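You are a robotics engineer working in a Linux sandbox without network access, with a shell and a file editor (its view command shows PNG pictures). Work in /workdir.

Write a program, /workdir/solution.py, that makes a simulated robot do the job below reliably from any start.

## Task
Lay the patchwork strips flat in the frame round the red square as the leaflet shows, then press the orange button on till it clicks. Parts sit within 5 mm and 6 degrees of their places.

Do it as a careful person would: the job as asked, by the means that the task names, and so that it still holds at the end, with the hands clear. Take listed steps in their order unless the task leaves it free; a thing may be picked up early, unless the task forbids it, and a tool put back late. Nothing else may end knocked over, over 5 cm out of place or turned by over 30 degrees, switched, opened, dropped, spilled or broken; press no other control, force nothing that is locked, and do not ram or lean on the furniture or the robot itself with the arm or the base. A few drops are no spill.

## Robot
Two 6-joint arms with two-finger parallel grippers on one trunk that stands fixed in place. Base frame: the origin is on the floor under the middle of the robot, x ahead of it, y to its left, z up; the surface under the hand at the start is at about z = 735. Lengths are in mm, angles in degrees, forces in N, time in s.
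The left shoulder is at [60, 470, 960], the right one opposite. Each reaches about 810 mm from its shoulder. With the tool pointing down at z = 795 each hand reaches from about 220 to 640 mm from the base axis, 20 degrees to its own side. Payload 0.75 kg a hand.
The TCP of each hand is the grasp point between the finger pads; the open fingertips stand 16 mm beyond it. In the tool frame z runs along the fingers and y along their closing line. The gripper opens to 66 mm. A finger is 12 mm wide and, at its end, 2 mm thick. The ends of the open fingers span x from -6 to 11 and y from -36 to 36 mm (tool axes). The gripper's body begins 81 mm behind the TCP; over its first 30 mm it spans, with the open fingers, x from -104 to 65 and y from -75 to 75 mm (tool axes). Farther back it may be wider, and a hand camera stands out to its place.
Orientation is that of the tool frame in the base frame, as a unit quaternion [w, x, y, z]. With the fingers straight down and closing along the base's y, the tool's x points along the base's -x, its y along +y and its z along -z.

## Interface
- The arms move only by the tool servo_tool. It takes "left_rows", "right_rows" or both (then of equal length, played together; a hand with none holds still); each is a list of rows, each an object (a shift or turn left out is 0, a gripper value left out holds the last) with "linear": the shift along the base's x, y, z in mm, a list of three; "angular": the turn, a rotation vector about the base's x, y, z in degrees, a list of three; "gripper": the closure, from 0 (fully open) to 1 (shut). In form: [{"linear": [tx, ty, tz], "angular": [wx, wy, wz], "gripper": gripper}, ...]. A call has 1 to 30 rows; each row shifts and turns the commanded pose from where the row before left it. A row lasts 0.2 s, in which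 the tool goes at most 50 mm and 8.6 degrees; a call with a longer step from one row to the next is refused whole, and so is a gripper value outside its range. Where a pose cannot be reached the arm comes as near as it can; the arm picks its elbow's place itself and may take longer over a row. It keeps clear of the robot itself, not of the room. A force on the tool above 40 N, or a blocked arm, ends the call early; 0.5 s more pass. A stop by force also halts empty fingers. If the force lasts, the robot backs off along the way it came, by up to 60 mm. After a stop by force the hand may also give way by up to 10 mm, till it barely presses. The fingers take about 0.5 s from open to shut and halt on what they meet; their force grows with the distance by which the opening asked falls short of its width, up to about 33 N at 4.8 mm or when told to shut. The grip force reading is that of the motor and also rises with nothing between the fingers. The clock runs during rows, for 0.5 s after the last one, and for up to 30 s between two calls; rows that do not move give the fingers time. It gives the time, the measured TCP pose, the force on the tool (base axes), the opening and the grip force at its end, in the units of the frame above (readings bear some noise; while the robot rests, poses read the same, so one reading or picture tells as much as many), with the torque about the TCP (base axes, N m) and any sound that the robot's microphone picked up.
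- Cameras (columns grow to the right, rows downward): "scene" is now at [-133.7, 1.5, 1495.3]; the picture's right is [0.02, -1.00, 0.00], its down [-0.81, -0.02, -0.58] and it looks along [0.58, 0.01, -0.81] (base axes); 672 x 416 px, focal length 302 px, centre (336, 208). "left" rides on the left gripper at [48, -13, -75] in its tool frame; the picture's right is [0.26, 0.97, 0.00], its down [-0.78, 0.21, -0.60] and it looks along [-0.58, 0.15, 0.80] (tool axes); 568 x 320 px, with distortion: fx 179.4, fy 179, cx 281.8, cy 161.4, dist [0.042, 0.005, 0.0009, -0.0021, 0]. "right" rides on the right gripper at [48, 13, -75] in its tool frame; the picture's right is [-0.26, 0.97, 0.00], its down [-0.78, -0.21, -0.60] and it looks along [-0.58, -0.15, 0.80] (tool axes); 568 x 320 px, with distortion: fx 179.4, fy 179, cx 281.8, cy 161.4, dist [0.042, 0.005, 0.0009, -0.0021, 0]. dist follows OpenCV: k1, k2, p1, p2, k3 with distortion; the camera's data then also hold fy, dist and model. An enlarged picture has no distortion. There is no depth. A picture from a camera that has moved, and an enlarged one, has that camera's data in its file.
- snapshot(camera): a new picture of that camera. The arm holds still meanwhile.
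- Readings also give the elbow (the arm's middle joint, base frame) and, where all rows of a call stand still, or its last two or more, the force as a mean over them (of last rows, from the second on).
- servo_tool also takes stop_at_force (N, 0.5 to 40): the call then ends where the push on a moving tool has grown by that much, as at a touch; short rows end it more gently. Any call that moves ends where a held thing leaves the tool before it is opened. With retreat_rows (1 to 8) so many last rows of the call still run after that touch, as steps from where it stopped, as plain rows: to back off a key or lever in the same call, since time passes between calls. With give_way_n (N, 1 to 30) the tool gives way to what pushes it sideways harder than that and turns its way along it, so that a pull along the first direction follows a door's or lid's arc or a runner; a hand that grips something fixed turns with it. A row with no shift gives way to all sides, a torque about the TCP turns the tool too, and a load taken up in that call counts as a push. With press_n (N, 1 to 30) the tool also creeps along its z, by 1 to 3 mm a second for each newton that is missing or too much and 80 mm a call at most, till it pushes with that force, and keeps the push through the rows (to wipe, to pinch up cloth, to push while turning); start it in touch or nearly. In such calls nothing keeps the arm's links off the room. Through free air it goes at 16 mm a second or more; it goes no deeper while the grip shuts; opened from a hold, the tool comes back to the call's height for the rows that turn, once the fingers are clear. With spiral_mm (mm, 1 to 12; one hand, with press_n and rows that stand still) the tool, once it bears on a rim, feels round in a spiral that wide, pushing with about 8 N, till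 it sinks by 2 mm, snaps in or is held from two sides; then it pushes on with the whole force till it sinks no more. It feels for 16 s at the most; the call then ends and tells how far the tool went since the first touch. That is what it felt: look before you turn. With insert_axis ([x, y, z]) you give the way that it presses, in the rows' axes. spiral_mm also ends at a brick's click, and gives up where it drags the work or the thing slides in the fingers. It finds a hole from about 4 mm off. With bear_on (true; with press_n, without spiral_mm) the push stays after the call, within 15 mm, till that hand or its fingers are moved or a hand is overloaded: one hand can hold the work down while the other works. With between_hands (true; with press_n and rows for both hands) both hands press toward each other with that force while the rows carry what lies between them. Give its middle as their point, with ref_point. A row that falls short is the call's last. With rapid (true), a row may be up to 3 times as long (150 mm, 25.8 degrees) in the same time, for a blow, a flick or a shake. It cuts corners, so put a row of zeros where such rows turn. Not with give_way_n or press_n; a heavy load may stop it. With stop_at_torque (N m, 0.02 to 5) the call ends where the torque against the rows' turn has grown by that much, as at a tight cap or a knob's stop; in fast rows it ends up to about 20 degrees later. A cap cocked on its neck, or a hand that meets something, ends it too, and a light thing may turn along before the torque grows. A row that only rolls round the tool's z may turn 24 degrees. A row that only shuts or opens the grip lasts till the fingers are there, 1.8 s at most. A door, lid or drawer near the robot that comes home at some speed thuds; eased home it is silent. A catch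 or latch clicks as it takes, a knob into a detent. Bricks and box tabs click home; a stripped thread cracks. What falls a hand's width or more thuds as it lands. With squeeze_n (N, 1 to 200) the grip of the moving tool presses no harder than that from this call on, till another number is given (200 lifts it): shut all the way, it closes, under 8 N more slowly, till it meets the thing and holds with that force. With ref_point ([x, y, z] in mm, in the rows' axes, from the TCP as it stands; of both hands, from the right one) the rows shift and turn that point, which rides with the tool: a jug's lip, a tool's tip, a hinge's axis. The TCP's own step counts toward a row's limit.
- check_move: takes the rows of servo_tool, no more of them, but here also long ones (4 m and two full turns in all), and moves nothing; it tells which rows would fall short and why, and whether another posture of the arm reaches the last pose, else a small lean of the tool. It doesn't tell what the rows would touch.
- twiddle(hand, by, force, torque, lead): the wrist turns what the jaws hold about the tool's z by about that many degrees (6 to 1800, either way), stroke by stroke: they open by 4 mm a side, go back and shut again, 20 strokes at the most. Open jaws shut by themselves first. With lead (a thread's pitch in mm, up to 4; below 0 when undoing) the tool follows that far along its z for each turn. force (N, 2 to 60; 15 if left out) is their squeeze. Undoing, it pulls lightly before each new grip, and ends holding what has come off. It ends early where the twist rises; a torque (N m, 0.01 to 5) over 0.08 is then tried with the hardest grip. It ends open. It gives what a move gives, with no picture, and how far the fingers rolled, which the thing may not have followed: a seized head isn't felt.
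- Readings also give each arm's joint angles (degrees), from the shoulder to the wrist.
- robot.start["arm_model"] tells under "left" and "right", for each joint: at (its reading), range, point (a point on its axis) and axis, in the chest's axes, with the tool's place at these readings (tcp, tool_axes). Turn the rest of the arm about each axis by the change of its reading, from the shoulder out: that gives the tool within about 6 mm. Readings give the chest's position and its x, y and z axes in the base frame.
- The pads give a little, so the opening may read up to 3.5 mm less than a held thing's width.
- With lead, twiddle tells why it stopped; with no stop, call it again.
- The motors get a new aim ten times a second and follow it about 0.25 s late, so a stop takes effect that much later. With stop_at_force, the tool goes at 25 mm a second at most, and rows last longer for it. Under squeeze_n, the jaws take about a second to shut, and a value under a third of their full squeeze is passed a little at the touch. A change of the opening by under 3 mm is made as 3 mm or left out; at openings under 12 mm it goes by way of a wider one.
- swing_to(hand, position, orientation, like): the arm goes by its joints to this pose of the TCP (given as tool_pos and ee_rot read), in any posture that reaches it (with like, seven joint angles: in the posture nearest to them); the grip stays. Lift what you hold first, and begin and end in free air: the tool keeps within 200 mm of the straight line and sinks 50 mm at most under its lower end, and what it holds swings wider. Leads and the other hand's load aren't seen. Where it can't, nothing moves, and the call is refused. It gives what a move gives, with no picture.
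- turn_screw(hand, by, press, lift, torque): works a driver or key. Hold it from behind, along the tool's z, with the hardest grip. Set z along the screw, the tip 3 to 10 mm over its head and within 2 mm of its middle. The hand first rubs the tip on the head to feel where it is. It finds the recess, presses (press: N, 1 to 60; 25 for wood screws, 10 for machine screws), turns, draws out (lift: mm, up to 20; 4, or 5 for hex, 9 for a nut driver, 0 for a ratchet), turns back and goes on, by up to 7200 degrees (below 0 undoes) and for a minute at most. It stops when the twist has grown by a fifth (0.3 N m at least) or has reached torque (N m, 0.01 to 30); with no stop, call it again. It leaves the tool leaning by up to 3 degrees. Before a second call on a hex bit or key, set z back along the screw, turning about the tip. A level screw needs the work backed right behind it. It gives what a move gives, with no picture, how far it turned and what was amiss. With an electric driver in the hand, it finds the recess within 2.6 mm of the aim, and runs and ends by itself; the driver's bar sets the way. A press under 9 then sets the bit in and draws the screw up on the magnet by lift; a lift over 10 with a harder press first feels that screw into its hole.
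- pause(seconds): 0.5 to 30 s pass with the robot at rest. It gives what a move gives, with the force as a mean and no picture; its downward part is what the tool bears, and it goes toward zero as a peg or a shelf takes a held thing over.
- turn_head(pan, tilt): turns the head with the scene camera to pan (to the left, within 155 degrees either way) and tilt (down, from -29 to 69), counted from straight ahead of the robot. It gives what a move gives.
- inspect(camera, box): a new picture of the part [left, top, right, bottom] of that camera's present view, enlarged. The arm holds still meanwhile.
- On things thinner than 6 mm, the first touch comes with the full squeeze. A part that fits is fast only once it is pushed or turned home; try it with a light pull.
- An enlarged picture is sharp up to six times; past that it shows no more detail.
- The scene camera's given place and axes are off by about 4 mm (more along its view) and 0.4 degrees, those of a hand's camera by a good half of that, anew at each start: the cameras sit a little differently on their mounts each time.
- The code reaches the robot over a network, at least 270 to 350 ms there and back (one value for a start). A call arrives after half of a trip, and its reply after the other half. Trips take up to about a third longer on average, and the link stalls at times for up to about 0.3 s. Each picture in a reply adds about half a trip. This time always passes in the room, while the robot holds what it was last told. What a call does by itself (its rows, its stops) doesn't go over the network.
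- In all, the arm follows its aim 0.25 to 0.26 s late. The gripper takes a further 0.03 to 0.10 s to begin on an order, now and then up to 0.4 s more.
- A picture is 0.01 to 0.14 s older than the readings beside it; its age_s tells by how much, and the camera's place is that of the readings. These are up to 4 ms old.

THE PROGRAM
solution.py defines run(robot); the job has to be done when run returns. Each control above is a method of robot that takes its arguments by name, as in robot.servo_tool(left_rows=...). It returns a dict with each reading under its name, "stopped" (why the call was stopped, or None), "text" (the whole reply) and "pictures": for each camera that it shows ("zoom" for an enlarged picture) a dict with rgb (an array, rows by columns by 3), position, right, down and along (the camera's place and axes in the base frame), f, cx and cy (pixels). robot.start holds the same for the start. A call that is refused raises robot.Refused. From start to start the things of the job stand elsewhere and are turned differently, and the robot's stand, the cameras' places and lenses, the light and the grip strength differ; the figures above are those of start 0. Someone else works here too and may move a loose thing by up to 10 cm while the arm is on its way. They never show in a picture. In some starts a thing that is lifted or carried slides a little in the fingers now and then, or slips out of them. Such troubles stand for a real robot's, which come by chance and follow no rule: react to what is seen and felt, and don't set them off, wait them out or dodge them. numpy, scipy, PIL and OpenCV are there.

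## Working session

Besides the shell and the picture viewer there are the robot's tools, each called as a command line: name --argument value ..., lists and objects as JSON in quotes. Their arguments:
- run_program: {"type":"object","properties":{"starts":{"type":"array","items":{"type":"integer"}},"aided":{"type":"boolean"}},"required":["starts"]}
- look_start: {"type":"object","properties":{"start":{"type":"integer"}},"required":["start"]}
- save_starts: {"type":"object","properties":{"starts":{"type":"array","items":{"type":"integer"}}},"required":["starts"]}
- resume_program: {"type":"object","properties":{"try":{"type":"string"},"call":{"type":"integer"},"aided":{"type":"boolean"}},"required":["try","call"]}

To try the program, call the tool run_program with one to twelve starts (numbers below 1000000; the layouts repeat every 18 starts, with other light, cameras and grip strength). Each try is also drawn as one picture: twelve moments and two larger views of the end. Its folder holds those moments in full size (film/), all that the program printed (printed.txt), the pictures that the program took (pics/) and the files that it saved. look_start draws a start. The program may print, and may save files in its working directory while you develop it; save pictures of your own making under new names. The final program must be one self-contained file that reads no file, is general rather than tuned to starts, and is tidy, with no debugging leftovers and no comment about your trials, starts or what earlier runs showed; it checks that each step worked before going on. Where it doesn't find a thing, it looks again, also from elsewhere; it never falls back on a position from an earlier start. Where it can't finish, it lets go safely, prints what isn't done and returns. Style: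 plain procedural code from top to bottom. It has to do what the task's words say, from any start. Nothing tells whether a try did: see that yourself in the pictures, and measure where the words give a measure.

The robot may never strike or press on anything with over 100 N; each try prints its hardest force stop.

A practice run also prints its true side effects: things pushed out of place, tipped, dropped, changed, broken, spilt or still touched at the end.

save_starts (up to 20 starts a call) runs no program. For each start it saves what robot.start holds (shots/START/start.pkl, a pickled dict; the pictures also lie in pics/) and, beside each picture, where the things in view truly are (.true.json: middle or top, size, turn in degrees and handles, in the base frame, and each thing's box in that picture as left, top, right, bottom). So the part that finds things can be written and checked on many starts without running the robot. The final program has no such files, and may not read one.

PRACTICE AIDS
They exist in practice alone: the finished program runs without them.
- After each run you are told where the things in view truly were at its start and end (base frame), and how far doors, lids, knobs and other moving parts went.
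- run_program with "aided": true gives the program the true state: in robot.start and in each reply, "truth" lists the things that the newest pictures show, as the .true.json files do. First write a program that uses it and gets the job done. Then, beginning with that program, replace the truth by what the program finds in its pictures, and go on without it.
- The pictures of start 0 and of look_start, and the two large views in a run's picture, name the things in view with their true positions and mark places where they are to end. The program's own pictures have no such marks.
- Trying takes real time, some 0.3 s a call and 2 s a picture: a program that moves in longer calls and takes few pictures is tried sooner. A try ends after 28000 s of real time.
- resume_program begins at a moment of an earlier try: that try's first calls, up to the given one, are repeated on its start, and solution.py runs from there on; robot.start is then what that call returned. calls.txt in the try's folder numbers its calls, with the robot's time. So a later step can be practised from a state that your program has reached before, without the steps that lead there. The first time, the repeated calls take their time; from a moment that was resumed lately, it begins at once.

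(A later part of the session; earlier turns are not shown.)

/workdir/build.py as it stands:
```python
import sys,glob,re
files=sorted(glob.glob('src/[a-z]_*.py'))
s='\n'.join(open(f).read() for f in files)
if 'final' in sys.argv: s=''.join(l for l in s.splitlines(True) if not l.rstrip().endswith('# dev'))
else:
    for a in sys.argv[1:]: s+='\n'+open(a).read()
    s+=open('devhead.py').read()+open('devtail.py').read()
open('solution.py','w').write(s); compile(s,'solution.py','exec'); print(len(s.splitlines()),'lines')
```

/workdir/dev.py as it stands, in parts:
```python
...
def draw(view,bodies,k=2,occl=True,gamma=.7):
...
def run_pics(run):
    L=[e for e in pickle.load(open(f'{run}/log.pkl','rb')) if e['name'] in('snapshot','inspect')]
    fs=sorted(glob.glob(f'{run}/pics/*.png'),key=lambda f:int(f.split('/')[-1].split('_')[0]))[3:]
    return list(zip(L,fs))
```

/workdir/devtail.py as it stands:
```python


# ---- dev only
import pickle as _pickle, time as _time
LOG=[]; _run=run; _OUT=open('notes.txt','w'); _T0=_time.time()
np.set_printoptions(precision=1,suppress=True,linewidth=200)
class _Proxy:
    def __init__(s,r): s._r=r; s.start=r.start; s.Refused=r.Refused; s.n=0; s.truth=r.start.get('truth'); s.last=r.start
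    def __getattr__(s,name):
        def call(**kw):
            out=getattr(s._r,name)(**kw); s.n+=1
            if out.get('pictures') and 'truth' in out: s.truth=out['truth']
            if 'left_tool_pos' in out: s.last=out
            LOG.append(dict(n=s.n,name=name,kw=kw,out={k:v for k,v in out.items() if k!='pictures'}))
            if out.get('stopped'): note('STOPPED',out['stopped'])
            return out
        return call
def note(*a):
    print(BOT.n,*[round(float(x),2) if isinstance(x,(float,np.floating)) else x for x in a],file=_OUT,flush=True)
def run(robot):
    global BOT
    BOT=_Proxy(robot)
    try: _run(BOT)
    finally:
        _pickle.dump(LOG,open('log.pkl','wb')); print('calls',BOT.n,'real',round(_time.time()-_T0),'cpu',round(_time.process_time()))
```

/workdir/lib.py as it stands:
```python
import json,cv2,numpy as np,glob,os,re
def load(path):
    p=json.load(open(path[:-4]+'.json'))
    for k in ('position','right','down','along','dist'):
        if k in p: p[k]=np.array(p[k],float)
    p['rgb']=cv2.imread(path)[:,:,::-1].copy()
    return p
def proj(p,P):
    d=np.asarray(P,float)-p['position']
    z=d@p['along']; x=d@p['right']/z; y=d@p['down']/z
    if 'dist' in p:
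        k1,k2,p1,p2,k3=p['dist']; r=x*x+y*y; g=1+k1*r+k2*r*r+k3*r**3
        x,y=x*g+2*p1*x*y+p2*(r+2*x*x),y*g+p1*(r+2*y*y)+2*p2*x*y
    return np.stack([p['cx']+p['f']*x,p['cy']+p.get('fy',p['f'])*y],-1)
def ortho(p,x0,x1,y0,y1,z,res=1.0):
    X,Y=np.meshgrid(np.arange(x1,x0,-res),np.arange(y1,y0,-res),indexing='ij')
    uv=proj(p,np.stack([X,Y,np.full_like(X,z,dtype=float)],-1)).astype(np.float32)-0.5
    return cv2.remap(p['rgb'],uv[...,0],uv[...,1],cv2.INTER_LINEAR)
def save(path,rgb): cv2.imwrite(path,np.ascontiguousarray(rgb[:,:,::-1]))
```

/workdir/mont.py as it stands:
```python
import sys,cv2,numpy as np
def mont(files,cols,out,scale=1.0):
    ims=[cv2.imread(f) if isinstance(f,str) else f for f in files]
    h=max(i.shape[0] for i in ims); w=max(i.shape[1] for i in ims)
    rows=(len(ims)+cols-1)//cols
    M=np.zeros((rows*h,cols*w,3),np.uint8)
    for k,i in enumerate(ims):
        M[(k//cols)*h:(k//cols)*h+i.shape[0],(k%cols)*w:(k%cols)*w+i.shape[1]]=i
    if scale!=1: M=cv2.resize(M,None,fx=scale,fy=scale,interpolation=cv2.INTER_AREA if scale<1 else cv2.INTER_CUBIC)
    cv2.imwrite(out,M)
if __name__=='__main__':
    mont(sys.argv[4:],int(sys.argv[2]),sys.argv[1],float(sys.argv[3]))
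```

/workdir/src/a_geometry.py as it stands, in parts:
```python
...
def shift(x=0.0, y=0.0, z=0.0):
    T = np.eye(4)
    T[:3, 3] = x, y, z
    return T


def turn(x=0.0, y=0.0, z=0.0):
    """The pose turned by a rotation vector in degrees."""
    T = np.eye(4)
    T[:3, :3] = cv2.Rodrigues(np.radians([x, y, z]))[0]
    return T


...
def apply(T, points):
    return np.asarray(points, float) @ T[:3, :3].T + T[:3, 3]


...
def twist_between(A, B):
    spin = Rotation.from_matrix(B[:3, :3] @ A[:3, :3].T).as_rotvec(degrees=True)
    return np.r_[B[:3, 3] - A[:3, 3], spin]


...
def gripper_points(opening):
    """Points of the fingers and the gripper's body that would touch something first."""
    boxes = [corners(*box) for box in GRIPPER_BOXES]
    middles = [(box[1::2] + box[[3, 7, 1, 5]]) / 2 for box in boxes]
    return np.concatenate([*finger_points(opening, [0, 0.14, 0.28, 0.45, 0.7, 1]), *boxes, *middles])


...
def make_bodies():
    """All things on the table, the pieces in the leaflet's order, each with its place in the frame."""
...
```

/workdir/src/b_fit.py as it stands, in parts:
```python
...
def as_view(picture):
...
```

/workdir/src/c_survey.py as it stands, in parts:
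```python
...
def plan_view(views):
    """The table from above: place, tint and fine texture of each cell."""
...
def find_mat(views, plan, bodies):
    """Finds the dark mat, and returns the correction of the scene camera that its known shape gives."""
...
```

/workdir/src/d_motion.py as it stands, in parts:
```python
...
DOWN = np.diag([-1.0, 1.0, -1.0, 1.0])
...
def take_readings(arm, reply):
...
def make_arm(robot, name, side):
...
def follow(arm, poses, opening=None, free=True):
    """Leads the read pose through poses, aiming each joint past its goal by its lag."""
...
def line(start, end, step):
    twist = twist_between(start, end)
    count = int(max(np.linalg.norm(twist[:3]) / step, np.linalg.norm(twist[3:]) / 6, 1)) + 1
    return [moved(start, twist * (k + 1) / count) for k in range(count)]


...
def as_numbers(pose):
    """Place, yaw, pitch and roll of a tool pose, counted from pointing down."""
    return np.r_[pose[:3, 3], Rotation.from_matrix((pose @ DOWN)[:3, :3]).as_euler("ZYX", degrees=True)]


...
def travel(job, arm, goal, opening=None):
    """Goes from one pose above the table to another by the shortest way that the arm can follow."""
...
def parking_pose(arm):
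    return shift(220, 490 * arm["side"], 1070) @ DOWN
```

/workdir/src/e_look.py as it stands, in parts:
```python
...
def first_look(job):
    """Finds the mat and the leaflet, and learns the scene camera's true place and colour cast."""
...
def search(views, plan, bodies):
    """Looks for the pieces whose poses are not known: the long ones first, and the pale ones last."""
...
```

View /workdir/runs/011_start5/film.png

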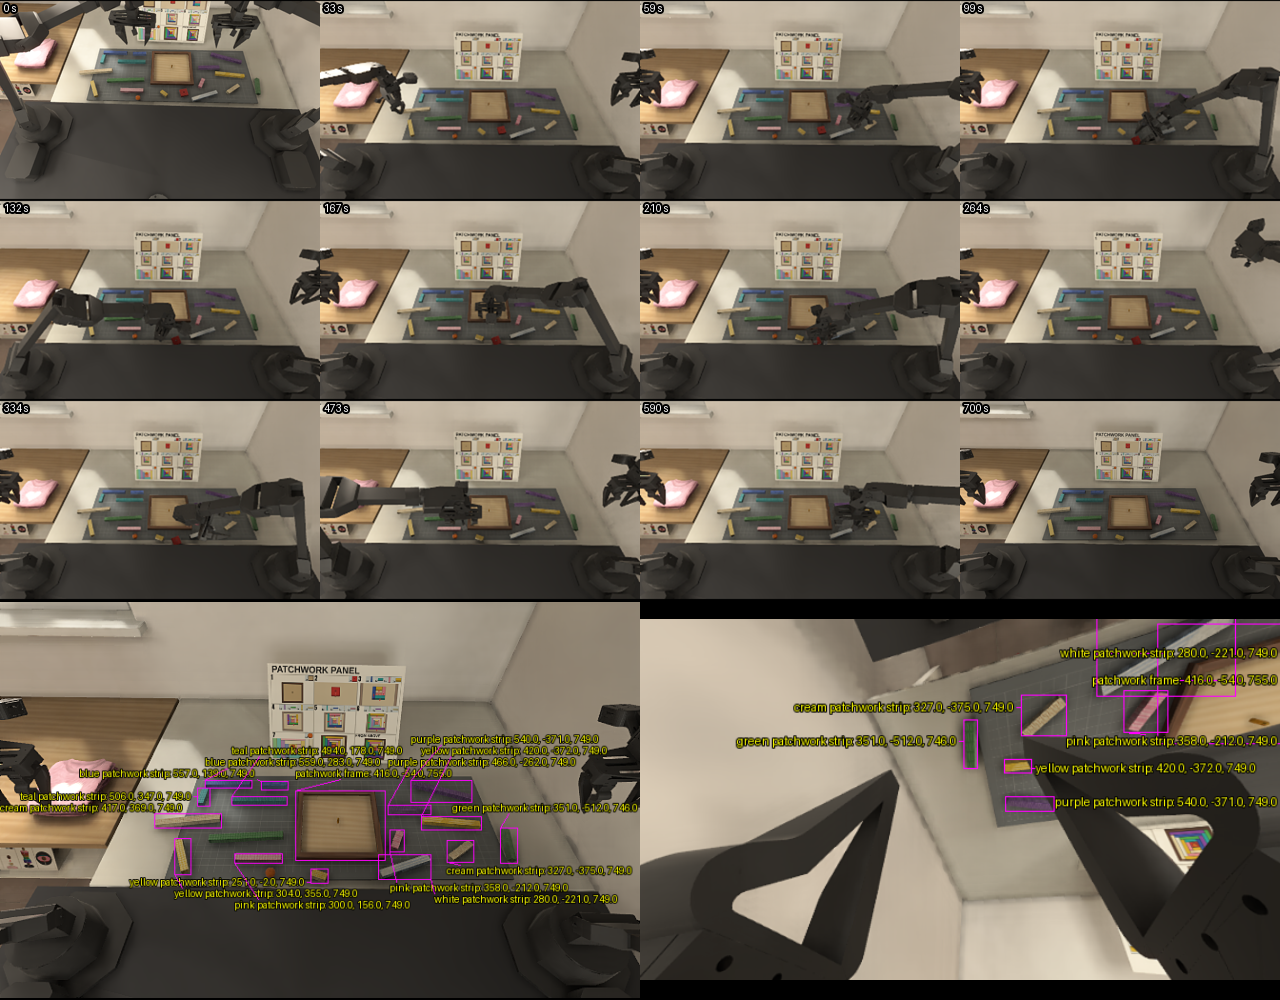

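```bash
cd /workdir && head -20 runs/011_start5/notes.txt | cut -c1-200; ls runs/011_start5/ | head -20; python3 mont.py pics/tmp.png 1 0.8 runs/011_start5/look0040.jpg runs/011_start5/look0046.jpg runs/011_start5/look0057.jpg; python3 - <<'EOF'
import pickle
L=pickle.load(open('/workdir/runs/011_start5/log.pkl','rb'))
for n in (43,47,96): print(n,L[n-1]['out']['text'].split('clock')[0], L[n-1]['out']['text'].split('head pan')[1], L[n-1]['out']['right_tool_pos'],L[n-1]['out']['right_contact_force'])
EOF
```

```text
6 mat [ 2.2 -0.4 -4.1 -0.1 -0.  -0. ] 0.33
9     frame [ 0.3 -0.1  0.1] 0.76
9   found yellow 100 mm strip [306.3 356.7 753.3] False 0.93 [1.3] ERR [2.3 1.7 4.3] yaw -0.6 tilt 1/0
9   found green 100 mm strip [ 345.  -508.9  746.6] False 0.6 [1.] ERR [-6.   3.1  0.6] yaw -1.0 tilt 10/22
9   found teal 60 mm strip [513.8 350.2 747.2] False 0.81 [1.2] ERR [ 7.8  3.2 -1.8] yaw -0.2 tilt 1/0
9 ROUND frame [462.1 -51.7] 0.14 
9     travel 7 0.0
11     travel 4 0.0
13     travel 4 0.0
15 mount [-0.9 -0.1 -0.3] 0.77
17     look [ 1.2  3.3  0.4  0.5 -0.4 -4.4] marks 0.74/250 fing 0.11/1
19     look [ 0.2 -0.  -0.  -0.  -0.  -0. ] marks 0.75/251 fing 0.00/0
20     travel 13 0.0
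21     travel 7 0.0
23     travel 4 0.0
25     travel 4 0.0
27 mount [-1.3 -0.4 -1.6] 0.89
29     look [-0.2 -7.3  0.2 -0.7  3.9 -3.1] marks 0.68/245 fing 0.00/0
31     look [-0.3 -0.6  0.4  0.1  0.1  0.1] marks 0.69/243 fing 0.57/15
32     travel 10 0.0
calls.txt
film
film.png
log.pkl
look0017.jpg
look0019.jpg
look0029.jpg
look0031.jpg
look0036.jpg
look0040.jpg
look0046.jpg
look0057.jpg
look0060.jpg
look0066.jpg
look0077.jpg
look0081.jpg
look0095.jpg
look0102.jpg
look0119.jpg
look0126.jpg
43  , tilt: [0.0, 50.1] [292.8, -105.1, 816.1] [3.9, 5.3, -1.4]
47  , tilt: [0.0, 50.1] [238.2, -101.9, 771.0] [1.3, 2.0, 2.8]
96  , tilt: [0.0, 50.1] [215.8, -95.5, 796.7] [-2.7, -8.4, 2.2]
```

View /workdir/pics/tmp.png

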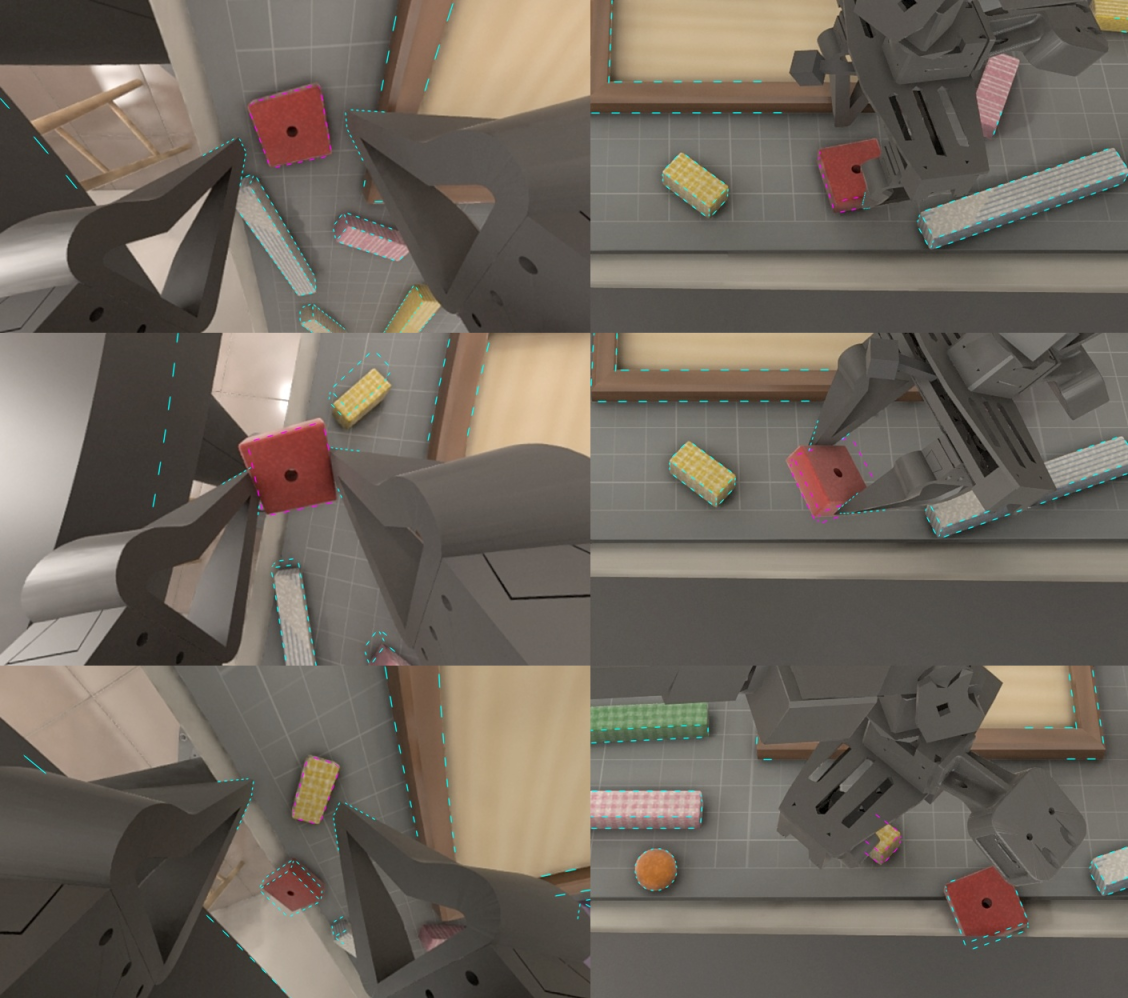

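```bash
cd /workdir && cat dev.py; ls runs/011_start5/pics | head -12; python3 - <<'EOF'
import pickle
from dev import *
np.set_printoptions(precision=1,suppress=True,linewidth=200)
L=pickle.load(open('/workdir/runs/011_start5/log.pkl','rb'))
arm={'name':'right','clicks':0}
for n in (41,42,43,44,47,48,49,93,96,97):
    o=L[n-1]['out']; take_readings(arm,o); t=[t for t in o['truth'] if t['name'].startswith('red')][0]
    print(n,as_numbers(arm['read']),arm['opening'],t['centre'],t['tilt'],t['yaw'],o['right_joint angles'], o['text'].split('clock')[0][:200])
print(L[95]['out']['text'][-600:])
EOF
```

```text
import glob,pickle,re,json,time,sys
import lib
from lib import load,save
from mont import mont
for _f in sorted(glob.glob('/workdir/src/[a-y]_*.py')): exec(compile(open(_f).read(),_f,'exec'))
np.set_printoptions(precision=2,suppress=True,linewidth=200)
def truth_bodies(things):
    B=[]
    for t in things:
        c=t['name'].split()[0]; s=t['size']
        if c=='patchwork': B.append(dict(name='frame',colour='brown',solids=frame_solids(),pose=shift(*t['centre'][:2],MAT_Z)@turn(z=t['yaw']+90),tilt=0))
        elif c=='orange': pass
        else: B.append(dict(name=f'{c} {int(s[0])}',colour=c,size=np.array(s),creases=True,solids=[block(s,1.5)],pose=shift(*t['centre'])@turn(z=t['yaw']),tilt=t['tilt']))
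    return B
def shot_truth(s):
    T={}
    for c in ['scene','left','right']:
        for t in json.load(open(f'/workdir/shots/{s%18}/pics/000_{c}.true.json'))['things']: T[(t['name'],tuple(t['size']))]=t
    return list(T.values())
def draw(view,bodies,k=2,occl=True,gamma=.7):
    im=cv2.resize((255*(view['rgb']/255)**gamma).astype(np.uint8),None,fx=k,fy=k,interpolation=cv2.INTER_CUBIC)
    eye=view['pose'][:3,3]
    for b in bodies:
        m,h,n=outline(eye,b); rim=np.ones(len(m),bool)
        ok=~hidden(eye,m,[o for o in bodies if o is not b]+(view['covers'] if not any(b is c for c in view['covers']) else []),2.5) if occl else np.ones(len(m),bool)
        A=(project(view,m-h*.6)+.5)*k-.5; B=(project(view,m+h*.6)+.5)*k-.5
        for a,c,r in zip(A[ok],B[ok],rim[ok]):
            if abs(a).max()<4000 and abs(c).max()<4000: cv2.line(im,tuple((a*16).astype(int)),tuple((c*16).astype(int)),(0,255,255) if r else (255,0,255),1,cv2.LINE_AA,4)
    return im[:,:,::-1]
import kin
def tool_T(r,h):
    p,R=kin.pose(r,h); T=shift(*p); T[:3,:3]=R; return T
def run_pics(run):
    L=[e for e in pickle.load(open(f'{run}/log.pkl','rb')) if e['name'] in('snapshot','inspect')]
    fs=sorted(glob.glob(f'{run}/pics/*.png'),key=lambda f:int(f.split('/')[-1].split('_')[0]))[3:]
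    return list(zip(L,fs))
000_left.json
000_left.png
000_right.json
000_right.png
000_scene.json
000_scene.png
005_scene.json
005_scene.png
006_zoom.json
006_zoom.png
007_zoom.json
007_zoom.png
41 [ 291.8 -107.4  762.   -74.9    7.8    4.5] 58.0 [295.0, -114.0, 749.0] 0 -77.0 [56.1, 30.9, 0.0, 108.4, 5.5, 32.3, 126.7] 
42 [ 292.2 -107.3  762.2  -74.9    7.7    4.5] 38.4 [296.0, -114.0, 750.0] 0 -78.0 [56.1, 30.9, 0.0, 108.4, 5.2, 32.3, 126.9] 
43 [ 292.8 -105.1  816.1  -74.8    7.9    4.7] 38.4 [296.0, -111.0, 804.0] 1 -78.0 [56.1, 24.0, 0.0, 107.0, 4.6, 40.5, 127.8] 
44 [248.1 -96.  803.1 -62.2  37.6   6.9] 38.4 [253.0, -86.0, 804.0] 35 -66.0 [48.9, 23.6, 0.0, 123.1, 73.5, 33.0, 49.4] 
47 [ 238.2 -101.9  771.   -63.5   35.8    4.8] 38.4 [244.0, -91.0, 772.0] 33 -67.0 [49.9, 28.0, 0.0, 123.9, 77.7, 31.0, 44.8] 
48 [ 238.  -102.2  770.7  -63.5   35.8    4.7] 38.4 [243.0, -92.0, 771.0] 33 -67.0 [49.9, 28.0, 0.0, 123.9, 77.7, 31.0, 44.8] 
49 [ 237.6 -103.3  770.1  -63.4   35.6    4.6] 48.4 [237.0, -84.0, 747.0] 16 -69.0 [49.9, 28.0, 0.0, 124.0, 77.5, 31.0, 44.9] 
93 [ 214.1 -101.4  802.9   20.1   -3.8   -1.5] 66.0 [237.0, -85.0, 747.0] 16 -69.0 [69.2, 24.2, 0.0, 109.4, -5.4, 45.2, 52.9] 
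96 [215.8 -95.5 796.7  19.7  -4.1  -1. ] 58.0 [237.0, -85.0, 747.0] 16 -69.0 [69.2, 25.7, 0.0, 108.5, -5.4, 44.1, 53.3] 
97 [216.  -95.1 796.8  19.7  -4.1  -1. ] 58.0 [237.0, -85.0, 747.0] 16 -69.0 [69.3, 25.7, 0.0, 108.4, -5.4, 44.1, 53.3] 
796.7]
right_ee_rot: [0.037, -0.171, 0.985, -0.002]
right_contact_force: [-2.7, -8.4, 2.2]
right_moment: [-0.19, 0.06, 0.02]
right_opening: 58.0
right_gripper_force: 0.1
right_joint angles: [69.2, 25.7, 0.0, 108.5, -5.4, 44.1, 53.3]
right_elbow: [124.9, -297.9, 1205.1]
right hand out of reach, approached as far as the arm can: row 1 (row 1: the arm would meet the robot's body; short by 5.0 mm and 1.0 degrees)
right joints allow a turn about the tool's z of: [30.0, 0.0]
chest position: [-0.1, 0.1, 960.0]
chest axes: [[1.0, 0.0, 0.0], [0.0, 1.0, 0.0], [0.0, 0.0, 1.0]]
head pan, tilt: [0.0, 50.1]
```

```bash
cd /workdir && sed -n '80,117p' runs/011_start5/notes.txt | cut -c1-170; python3 - <<'EOF'
import pickle
from dev import *
np.set_printoptions(precision=1,suppress=True,linewidth=200)
L=pickle.load(open('/workdir/runs/011_start5/log.pkl','rb'))
arm={'name':'right','clicks':0}
for e in L[102:136]:
    o=e['out']
    if 'right_tool_pos' not in o: continue
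    take_readings(arm,o); r=e['kw']['right_rows']
    print(e['n'],len(r),np.sum([x['linear'] for x in r],0),as_numbers(arm['read']),[l[50:170] for l in o['text'].splitlines() if 'reach' in l])
EOF
```

```text
100       miss [-15.4 -24.3   9.1  -2.7   1.4  -4.9]
102     look [ 0.4 -0.3 -0.1 -0.   0.  -0. ] marks 0.64/164 fing 0.90/12 piece 0.61/18 0.21/4 g 1 [0.43, 0.54] [-0.4  0.1 -0.3  1.   1.1  0.5] ERR [-2.8  1.5  6.8] yaw 0.
103       miss [-14.6 -24.6  28.2  -2.5   0.8  -5.2]
104       miss [-14.6 -24.5  28.2  -2.5   0.8  -5.2]
105       miss [-14.5 -24.4  28.1  -2.5   0.8  -5.2]
106       miss [-14.5 -24.3  28.   -2.5   0.8  -5.2]
107       miss [-14.5 -24.3  28.   -2.5   0.8  -5.2]
108   shut 0.0 depth -9.62
109       miss [ 9.7 19.9 19.2  0.7 -0.5 -0.2]
109 SETBACK the red square is not in the fingers
110     travel 15 0.0
111 STOPPED stopped in row 25 (right hand): the force on the tool passed its limit at 40 N (the readings are from after the stop); the commanded pose is now the measured 
111 SETBACK stopped in row 25 (right hand): the force on the tool passed its limit at 40 N (the readings are from after the stop); the commanded pose is now the measured 
112     travel 11 0.0
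116     frame [ 0. -0. -0.] 0.78
116   found red square [232.6 -82.6 752.6] False 0.51 [0.9] ERR [-5.1  1.   5.6] yaw -3.5 tilt 11/16
116 ROUND frame [416.7 -52.6] 0.03 
116 PLAN red square right frame cost -0.03 direct -0.03 grip [4.6 0.  7. ] slant 0 roll 0 [416.7 -52.6]
116     travel 16 0.0
119     look [-0.5  0.4  0.8  0.2  0.2  0.2] marks 0.59/187 fing 0.86/12 piece 0.77/24 0.27/6 g 1 [0.41, 0.67] [ 3.5 -0.2 -5.5 -0.2 -4.7  3.4] ERR [-1.6  0.7  0.1] yaw 0.
120       miss [-5.6 -4.5 11.1 -1.8  3.4 -3.7]
121       miss [-5.1 -5.5  9.1 -2.1  3.  -3.5]
122       miss [-5.4 -5.1  8.6 -2.   2.8 -3.4]
123       miss [-5.7 -5.   8.4 -2.1  2.8 -3.4]
124       miss [-5.9 -5.3  8.1 -2.1  2.8 -3.4]
126     look [ 0.7 -0.6 -0.5 -0.  -0.1 -0.1] marks 0.58/160 fing 0.93/12 piece 0.93/19 0.00/0 g 1 [0.5, 0.93] [ 0.5  0.2 -1.3  3.8 -1.2  1.8] ERR [-1.1  0.9 -1.2] yaw 1.3
127       miss [-5.5 -6.7 27.3 -3.2  5.2 -4.8]
128       miss [-5.7 -6.9 27.1 -3.2  5.2 -4.8]
129       miss [-5.8 -7.  26.9 -3.2  5.2 -4.8]
130       miss [-6.  -6.7 26.7 -3.3  5.1 -4.8]
131       miss [-6.  -6.8 26.5 -3.3  5.1 -4.7]
132   shut 0.0 depth -8.21
133       miss [ 29.8  21.6 -16.4   0.1  -5.7  -2.9]
133 SETBACK the red square is not in the fingers
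134     travel 16 0.0
138     frame [ 0.  0. -0.] 0.78
138   found red square [232.6 -82.5 752.7] False 0.51 [1.] ERR [-5.   1.   5.7] yaw -3.4 tilt 11/16
138 ROUND frame [416.7 -52.6] 0.03 
103 13 [ 10.8  13.5 -28.6] [216.4 -93.6 796.6  19.7  -4.3  -0.7] ["arm can: row 1 (row 1: the arm would meet the robot's body; short by 23.0 mm and 2.0 degrees)"]
104 13 [ 11.4  12.7 -24.5] [216.4 -93.5 796.6  19.7  -4.3  -0.7] ["arm can: row 1 (row 1: the arm would meet the robot's body; short by 19.0 mm and 2.0 degrees)"]
105 13 [ 11.2  10.7 -25.8] [216.5 -93.4 796.5  19.7  -4.3  -0.7] ["arm can: row 1 (row 1: the arm would meet the robot's body; short by 23.0 mm and 2.0 degrees)"]
106 12 [ 10.6   8.3 -26.6] [216.5 -93.3 796.4  19.7  -4.3  -0.7] ["arm can: row 1 (row 1: the arm would meet the robot's body; short by 26.0 mm and 2.0 degrees)"]
107 12 [  9.9   5.6 -27. ] [216.5 -93.3 796.4  19.7  -4.3  -0.7] ["arm can: row 1 (row 1: the arm would meet the robot's body; short by 32.0 mm and 2.0 degrees)"]
108 3 [0. 0. 0.] [217.3 -92.7 796.3  19.4  -4.4  -0.6] []
109 10 [ 8.6 17.1 57.1] [227.  -72.8 857.9  19.1  -5.1  -0.2] []
110 7 [ 5.6  6.2 17.7] [231.7 -67.5 872.5  19.3  -5.1  -0.2] []
111 28 [ 167.  -649.   384.4] [ 405.2 -656.1 1259.8   -0.4  -16.4  -22.3] []
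112 6 [ 0. -0. 15.] [ 407.7 -656.1 1271.1   -0.4  -15.7  -22.3] []
113 15 [-188.   175.6 -203.1] [ 211.5 -480.7 1078.9    2.5   -5.5    0.7] []
117 20 [  12.9  408.8 -277. ] [225.  -76.4 795.9  20.6  -3.2   0.2] []
120 7 [  6.4   5.1 -17.3] [226.7 -74.8 791.1  20.5  -4.2   0.6] ["arm can: row 1 (row 1: the arm would meet the robot's body; short by 4.0 mm and 0.0 degrees)"]
121 6 [ 6.5  9.4 -4. ] [227.2 -75.8 789.1  20.7  -4.5   0.2] ["arm can: row 1 (row 1: the arm would meet the robot's body; short by 5.0 mm and 2.0 degrees)"]
122 6 [ 1.7  6.2 -3. ] [226.9 -75.4 788.6  20.9  -4.7   0.3] ["arm can: row 1 (row 1: the arm would meet the robot's body; short by 10.0 mm and 1.0 degrees)"]
123 6 [ 0.4  4.4 -3.3] [226.6 -75.3 788.4  20.9  -4.7   0.2] ["arm can: row 1 (row 1: the arm would meet the robot's body; short by 12.0 mm and 1.0 degrees)"]
124 6 [-0.5  3.4 -4. ] [226.4 -75.6 788.1  20.9  -4.7   0.2] ["arm can: row 1 (row 1: the arm would meet the robot's body; short by 13.0 mm and 2.0 degrees)"]
127 10 [-10.3   5.8 -21.6] [226.1 -76.4 787.5  20.7  -4.6   0.1] ["arm can: row 1 (row 1: the arm would meet the robot's body; short by 16.0 mm and 2.0 degrees)"]
128 10 [-15.    7.4 -15.1] [225.9 -76.6 787.3  20.7  -4.6   0.1] ["arm can: row 1 (row 1: the arm would meet the robot's body; short by 11.0 mm and 1.0 degrees)"]
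129 10 [-21.1   8.8 -12.6] [225.8 -76.7 787.1  20.7  -4.6   0.1] ["arm can: row 1 (row 1: the arm would meet the robot's body; short by 8.0 mm and 1.0 degrees)"]
130 10 [-28.9   3.3 -12.2] [225.6 -76.4 786.9  20.8  -4.5  -0. ] ["arm can: row 1 (row 1: the arm would meet the robot's body; short by 11.0 mm and 1.0 degrees)"]
131 10 [-35.5  -3.7 -10.2] [225.6 -76.5 786.7  20.9  -4.5  -0. ] ["arm can: row 1 (row 1: the arm would meet the robot's body; short by 13.0 mm and 1.0 degrees)"]
132 3 [0. 0. 0.] [225.2 -77.  786.4  20.9  -4.4   0.1] []
133 10 [29.8 22.6 46.8] [255.  -55.4 822.1  18.2  -9.8  -1.7] []
134 6 [8.2 7.6 4.9] [262.1 -47.  832.5  17.7 -11.6  -1.4] []
135 25 [ 190.5 -537.9  259.6] [ 456.8 -582.  1090.7   -9.5  -38.8  -45.5] []
```

```bash
cd /workdir && cat > exp/e8.py <<'EOF'
def run(robot):
    arms=[make_arm(robot,"left",1),make_arm(robot,"right",-1)]
    job={"robot":robot,"bodies":make_bodies(),"arms":arms}
    for arm in arms: follow(arm,line(arm["read"],parking_pose(arm),40))
    first_look(job)
    if abs(robot.start["left_tool_pos"][0]-335.0)>0.3: return
    import re
    arm=arms[1]; out=[]
    for y in (-100,-400):
      for yaw in (-150,-120,-90,-60,-30,0,30,60,90,120,150,180):
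        try: travel(job,arm,shift(360,y,900)@turn(z=yaw)@DOWN)
        except Setback: continue
        for lean in (-20,0,20):
            T=shift(345,y,765)@turn(z=yaw)@turn(y=-lean)@DOWN
            t=twist_between(arm["command"],T)
            r=robot.check_move(right_rows=[{"linear":t[:3].tolist(),"angular":t[3:].tolist()}]+[{"linear":[-5,0,0]}]*29)
            out.append((y,yaw,lean,r["text"]))
    _pickle.dump(out,open("deck.pkl","wb"))
EOF
python3 build.py exp/e8.py; sed -i 's/m,h,n=outline(eye,b); rim=np.ones(len(m),bool)/m,h,n,cr=outline(eye,b); rim=~cr/' dev.py
cat > t10.py <<'EOF'
from dev import *
def views_of(run):
    P=run_pics(run); return [as_view(load(f)) for e,f in P[:3]]
if __name__=='__main__':
    V=views_of('runs/011_start5')[1:]
    plan=plan_view(V); B=make_bodies()
    grey = np.median(plan["tints"][plan["seen"]], 0)[:2]
    print(find_mat([dict(v,grey=grey) for v in V],plan,B)[1],B['mat']['pose'][:3,3])
    cv2.imwrite('pics/tmp.png',np.hstack([draw(v,[B['mat']],1) for v in V]))
EOF
python3 t10.py; cat lib.py | head -20; cat t5.py | head -30
```

```text
1726 lines
0.33113742916256683 [307.8  -50.88 741.  ]
import json,cv2,numpy as np,glob,os,re
def load(path):
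    p=json.load(open(path[:-4]+'.json'))
    for k in ('position','right','down','along','dist'):
        if k in p: p[k]=np.array(p[k],float)
    p['rgb']=cv2.imread(path)[:,:,::-1].copy()
    return p
def proj(p,P):
    d=np.asarray(P,float)-p['position']
    z=d@p['along']; x=d@p['right']/z; y=d@p['down']/z
    if 'dist' in p:
        k1,k2,p1,p2,k3=p['dist']; r=x*x+y*y; g=1+k1*r+k2*r*r+k3*r**3
        x,y=x*g+2*p1*x*y+p2*(r+2*x*x),y*g+p1*(r+2*y*y)+2*p2*x*y
    return np.stack([p['cx']+p['f']*x,p['cy']+p.get('fy',p['f'])*y],-1)
def ortho(p,x0,x1,y0,y1,z,res=1.0):
    X,Y=np.meshgrid(np.arange(x1,x0,-res),np.arange(y1,y0,-res),indexing='ij')
    uv=proj(p,np.stack([X,Y,np.full_like(X,z,dtype=float)],-1)).astype(np.float32)-0.5
    return cv2.remap(p['rgb'],uv[...,0],uv[...,1],cv2.INTER_LINEAR)
def save(path,rgb): cv2.imwrite(path,np.ascontiguousarray(rgb[:,:,::-1]))
from dev import *
ims=[]; WW={}
for s in map(int,sys.argv[1:]) if sys.argv[1:] else range(18):
    fs=sorted(glob.glob(f'runs/00{4 if s<9 else 7}_start{s}/pics/*zoom.png')); fs=fs[1:] if s<9 else fs[:3]
    V=[as_view(load(fs[k])) for k in (0,2,1)]; TB={b['name']:b for b in truth_bodies(shot_truth(s))}
    t0=time.time(); B=make_bodies()
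    plan=plan_view(V); g=np.median(plan['tints'][plan['seen']],0)[:2]
    for v in V: v['grey']=g
    C,sup=find_mat(V,plan,B); e0=V[0]['pose']
    for v in V: v['pose']=C@v['pose']
    g=mat_grey(V[0],B)
    for v in V: v['grey']=g
    plan=plan_view(V)
    B['frame']['pose']=find_frame(V,plan,B); B['frame']['sure']=True; B['leaflet']['pose']=find_leaflet(plan,B)
    A=TB['frame']['pose']@inverse(B['frame']['pose']); A=shift(*(TB['frame']['pose']-B['frame']['pose'])[:3,3])
    msg=[]
    for p in sorted(pieces(B),key=lambda p:(p['colour'] in('white','cream'),-p['size'][0])):
        f=find_piece(V,plan,B,p); n=f"{p['colour']} {int(p['size'][0])}"
        if not f: msg.append(n+' MISSING'); continue
        p.update(pose=f['pose'],sure=f['sure']); tilt=np.degrees(np.arccos(min(1,f['pose'][2,2])))
        d=(A@f['pose']-TB[n]['pose'])[:3,3] if n in TB else np.zeros(3); tt=TB[n]['tilt'] if n in TB else 0
        if np.linalg.norm(d)>7 or abs(tilt-tt)>12 or (f['sure'] and tt>2) or f['merit']<.8 or (len(f['all'])>1 and f['all'][-1]-f['all'][-2]<.2): msg.append(f"{n} d{d.round()} tilt {tilt:.0f}/{tt} {f['sure']} sup {f['support']:.2f} sc {f['score']:.2f} {np.array(f['all'])}")
    print(s,'%.2f'%sup,twist_between(e0,V[0]['pose']).round(1),(inverse(B['frame']['pose'])@B['mat']['pose'])[:2,3],'%.0fs'%(time.time()-t0)); [print('     ',m) for m in msg]
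    ims.append(draw(V[2],located(B),1)[:340]); WW[s]=(B,V[0]['pose'],g)
mont(ims[-9:],3,'pics/m.png')
for s in WW: pickle.dump(WW[s],open(f'shots/{s}/W.pkl','wb'))
```

View /workdir/pics/tmp.png

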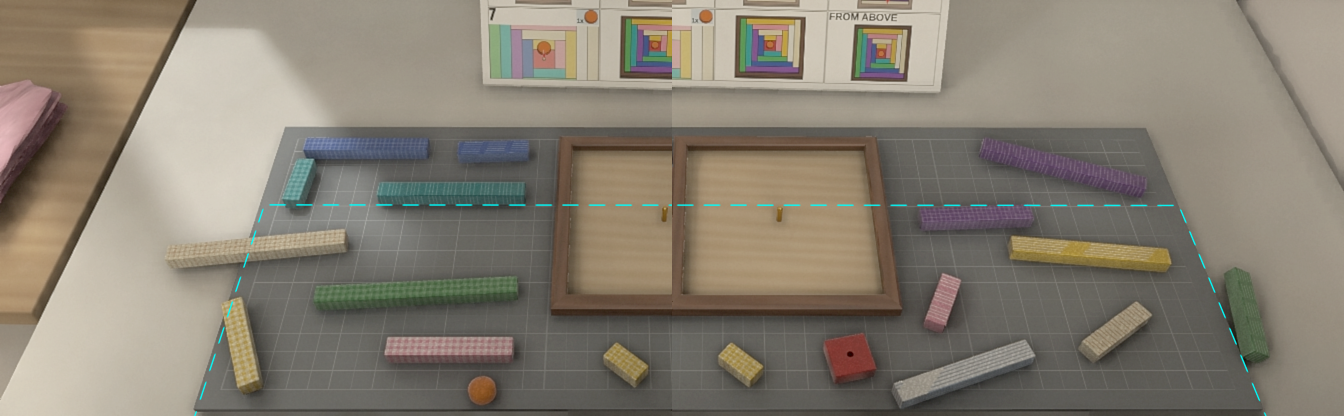

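run_program --starts '[0]'

```text
start 0: the program ran to its end; ended at 122 s after 105 calls; force stops 0; side effects: none; picture: runs/012_start0/film.png
truly, at the start (base frame, mm): patchwork frame middle [510.0, -10.0, 755.0], turned -90.0 degrees; red centre square middle [357.0, -85.0, 749.0], turned 89.0 degrees; yellow patchwork strip middle [349.0, -11.0, 749.0], turned -87.0 degrees; pink patchwork strip middle [303.0, -164.0, 749.0], turned 90.0 degrees; teal patchwork strip middle [623.0, 420.0, 749.0], turned -1.0 degrees; blue patchwork strip middle [658.0, 303.0, 749.0], turned 104.0 degrees; cream patchwork strip middle [312.0, -267.0, 749.0], turned -88.0 degrees; yellow patchwork strip middle [557.0, 375.0, 749.0], turned 99.0 degrees; green patchwork strip middle [508.0, -446.0, 749.0], turned 122.0 degrees; purple patchwork strip middle [513.0, -220.0, 749.0], turned -88.0 degrees; pink patchwork strip middle [430.0, 431.0, 749.0], turned -93.0 degrees; white patchwork strip middle [358.0, -230.0, 749.0], turned -90.0 degrees; blue patchwork strip middle [612.0, 324.0, 749.0], turned -90.0 degrees; teal patchwork strip middle [546.0, 220.0, 749.0], turned -90.0 degrees; yellow patchwork strip middle [425.0, -420.0, 749.0], turned 80.0 degrees; cream patchwork strip middle [487.0, 304.0, 749.0], turned -89.0 degrees
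truly, at the end (base frame, mm): patchwork frame middle [510.0, -10.0, 755.0], turned -90.0 degrees; red centre square middle [357.0, -85.0, 749.0], turned 89.0 degrees; yellow patchwork strip middle [349.0, -11.0, 749.0], turned -87.0 degrees; pink patchwork strip middle [303.0, -164.0, 749.0], turned 90.0 degrees; teal patchwork strip middle [623.0, 420.0, 749.0], turned -1.0 degrees; blue patchwork strip middle [658.0, 303.0, 749.0], turned 104.0 degrees; cream patchwork strip middle [312.0, -267.0, 749.0], turned -88.0 degrees; yellow patchwork strip middle [557.0, 375.0, 749.0], turned 99.0 degrees; green patchwork strip middle [508.0, -446.0, 749.0], turned 122.0 degrees; purple patchwork strip middle [513.0, -220.0, 749.0], turned -88.0 degrees; pink patchwork strip middle [430.0, 431.0, 749.0], turned -93.0 degrees; white patchwork strip middle [358.0, -230.0, 749.0], turned -90.0 degrees; blue patchwork strip middle [612.0, 324.0, 749.0], turned -90.0 degrees; teal patchwork strip middle [546.0, 220.0, 749.0], turned -90.0 degrees; yellow patchwork strip middle [425.0, -420.0, 749.0], turned 80.0 degrees; cream patchwork strip middle [487.0, 304.0, 749.0], turned -89.0 degrees
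calls 105 real 72 cpu 7
```

```bash
cd /workdir && python3 - <<'EOF'
import pickle,re
from dev import *
D=pickle.load(open('runs/012_start0/deck.pkl','rb'))
print(D[16][3][:500])
row={}
for y,yaw,lean,t in D:
    m=re.search(r"row (\d+)[^\n]*robot's body",t); f=re.search(r"row (\d+)",t)
    if m:
        x=345-5*(int(m.group(1))-1); T=shift(x,y,765)@turn(z=yaw)@turn(y=-lean)@DOWN
        P=apply(T,gripper_points(66)); P=P[P[:,2]<870]; k=P[:,0].argmin()
        row.setdefault((y,lean),[]).append('%d:%d(%d,%d)'%(yaw,x,P[k,0],P[k,2]))
    else: row.setdefault((y,lean),[]).append('%d:-'%yaw)
for k in row: print(k,' '.join(row[k]))
EOF
```

```text
right hand would fall short: row 30 (row 30: the arm would meet the robot's body; short by 6.0 mm and 0.0 degrees; no clear posture reaches the last pose from here; it does with the tool turned by [-11.0, 11.0, 0.0] degrees about the base axes)
(-100, -20) -150:300(163,856) -120:- -90:245(170,862) -60:230(168,848) -30:210(161,851) 0:- 30:210(161,851) 60:225(163,848) 90:230(155,862) 120:255(160,862) 150:295(158,856) 180:310(166,856)
(-100, 0) -150:225(122,843) -120:- -90:235(160,846) -60:240(164,846) -30:225(152,833) 0:200(134,833) 30:225(152,833) 60:235(159,846) 90:230(155,846) 120:235(159,846) 150:225(122,843) 180:200(96,843)
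(-100, 20) -150:210(169,859) -120:- -90:245(170,848) -60:255(160,862) -30:245(143,847) 0:265(164,847) 30:255(153,847) 60:245(150,862) 90:230(155,848) 120:225(163,848) 150:205(164,859) 180:-
(-400, -20) -150:300(163,856) -120:255(160,862) -90:245(170,862) -60:225(163,848) -30:210(161,851) 0:- 30:210(161,851) 60:225(163,848) 90:230(155,862) 120:250(155,862) 150:295(158,856) 180:305(161,856)
(-400, 0) -150:260(157,843) -120:235(159,846) -90:235(160,846) -60:240(164,846) -30:225(152,833) 0:205(139,833) 30:225(152,833) 60:235(159,846) 90:230(155,846) 120:235(159,846) 150:225(122,843) 180:260(156,843)
(-400, 20) -150:- -120:225(163,848) -90:245(170,848) -60:255(160,862) -30:245(143,847) 0:- 30:255(153,847) 60:245(150,862) 90:235(160,848) 120:225(163,848) 150:205(164,859) 180:205(172,859)
```

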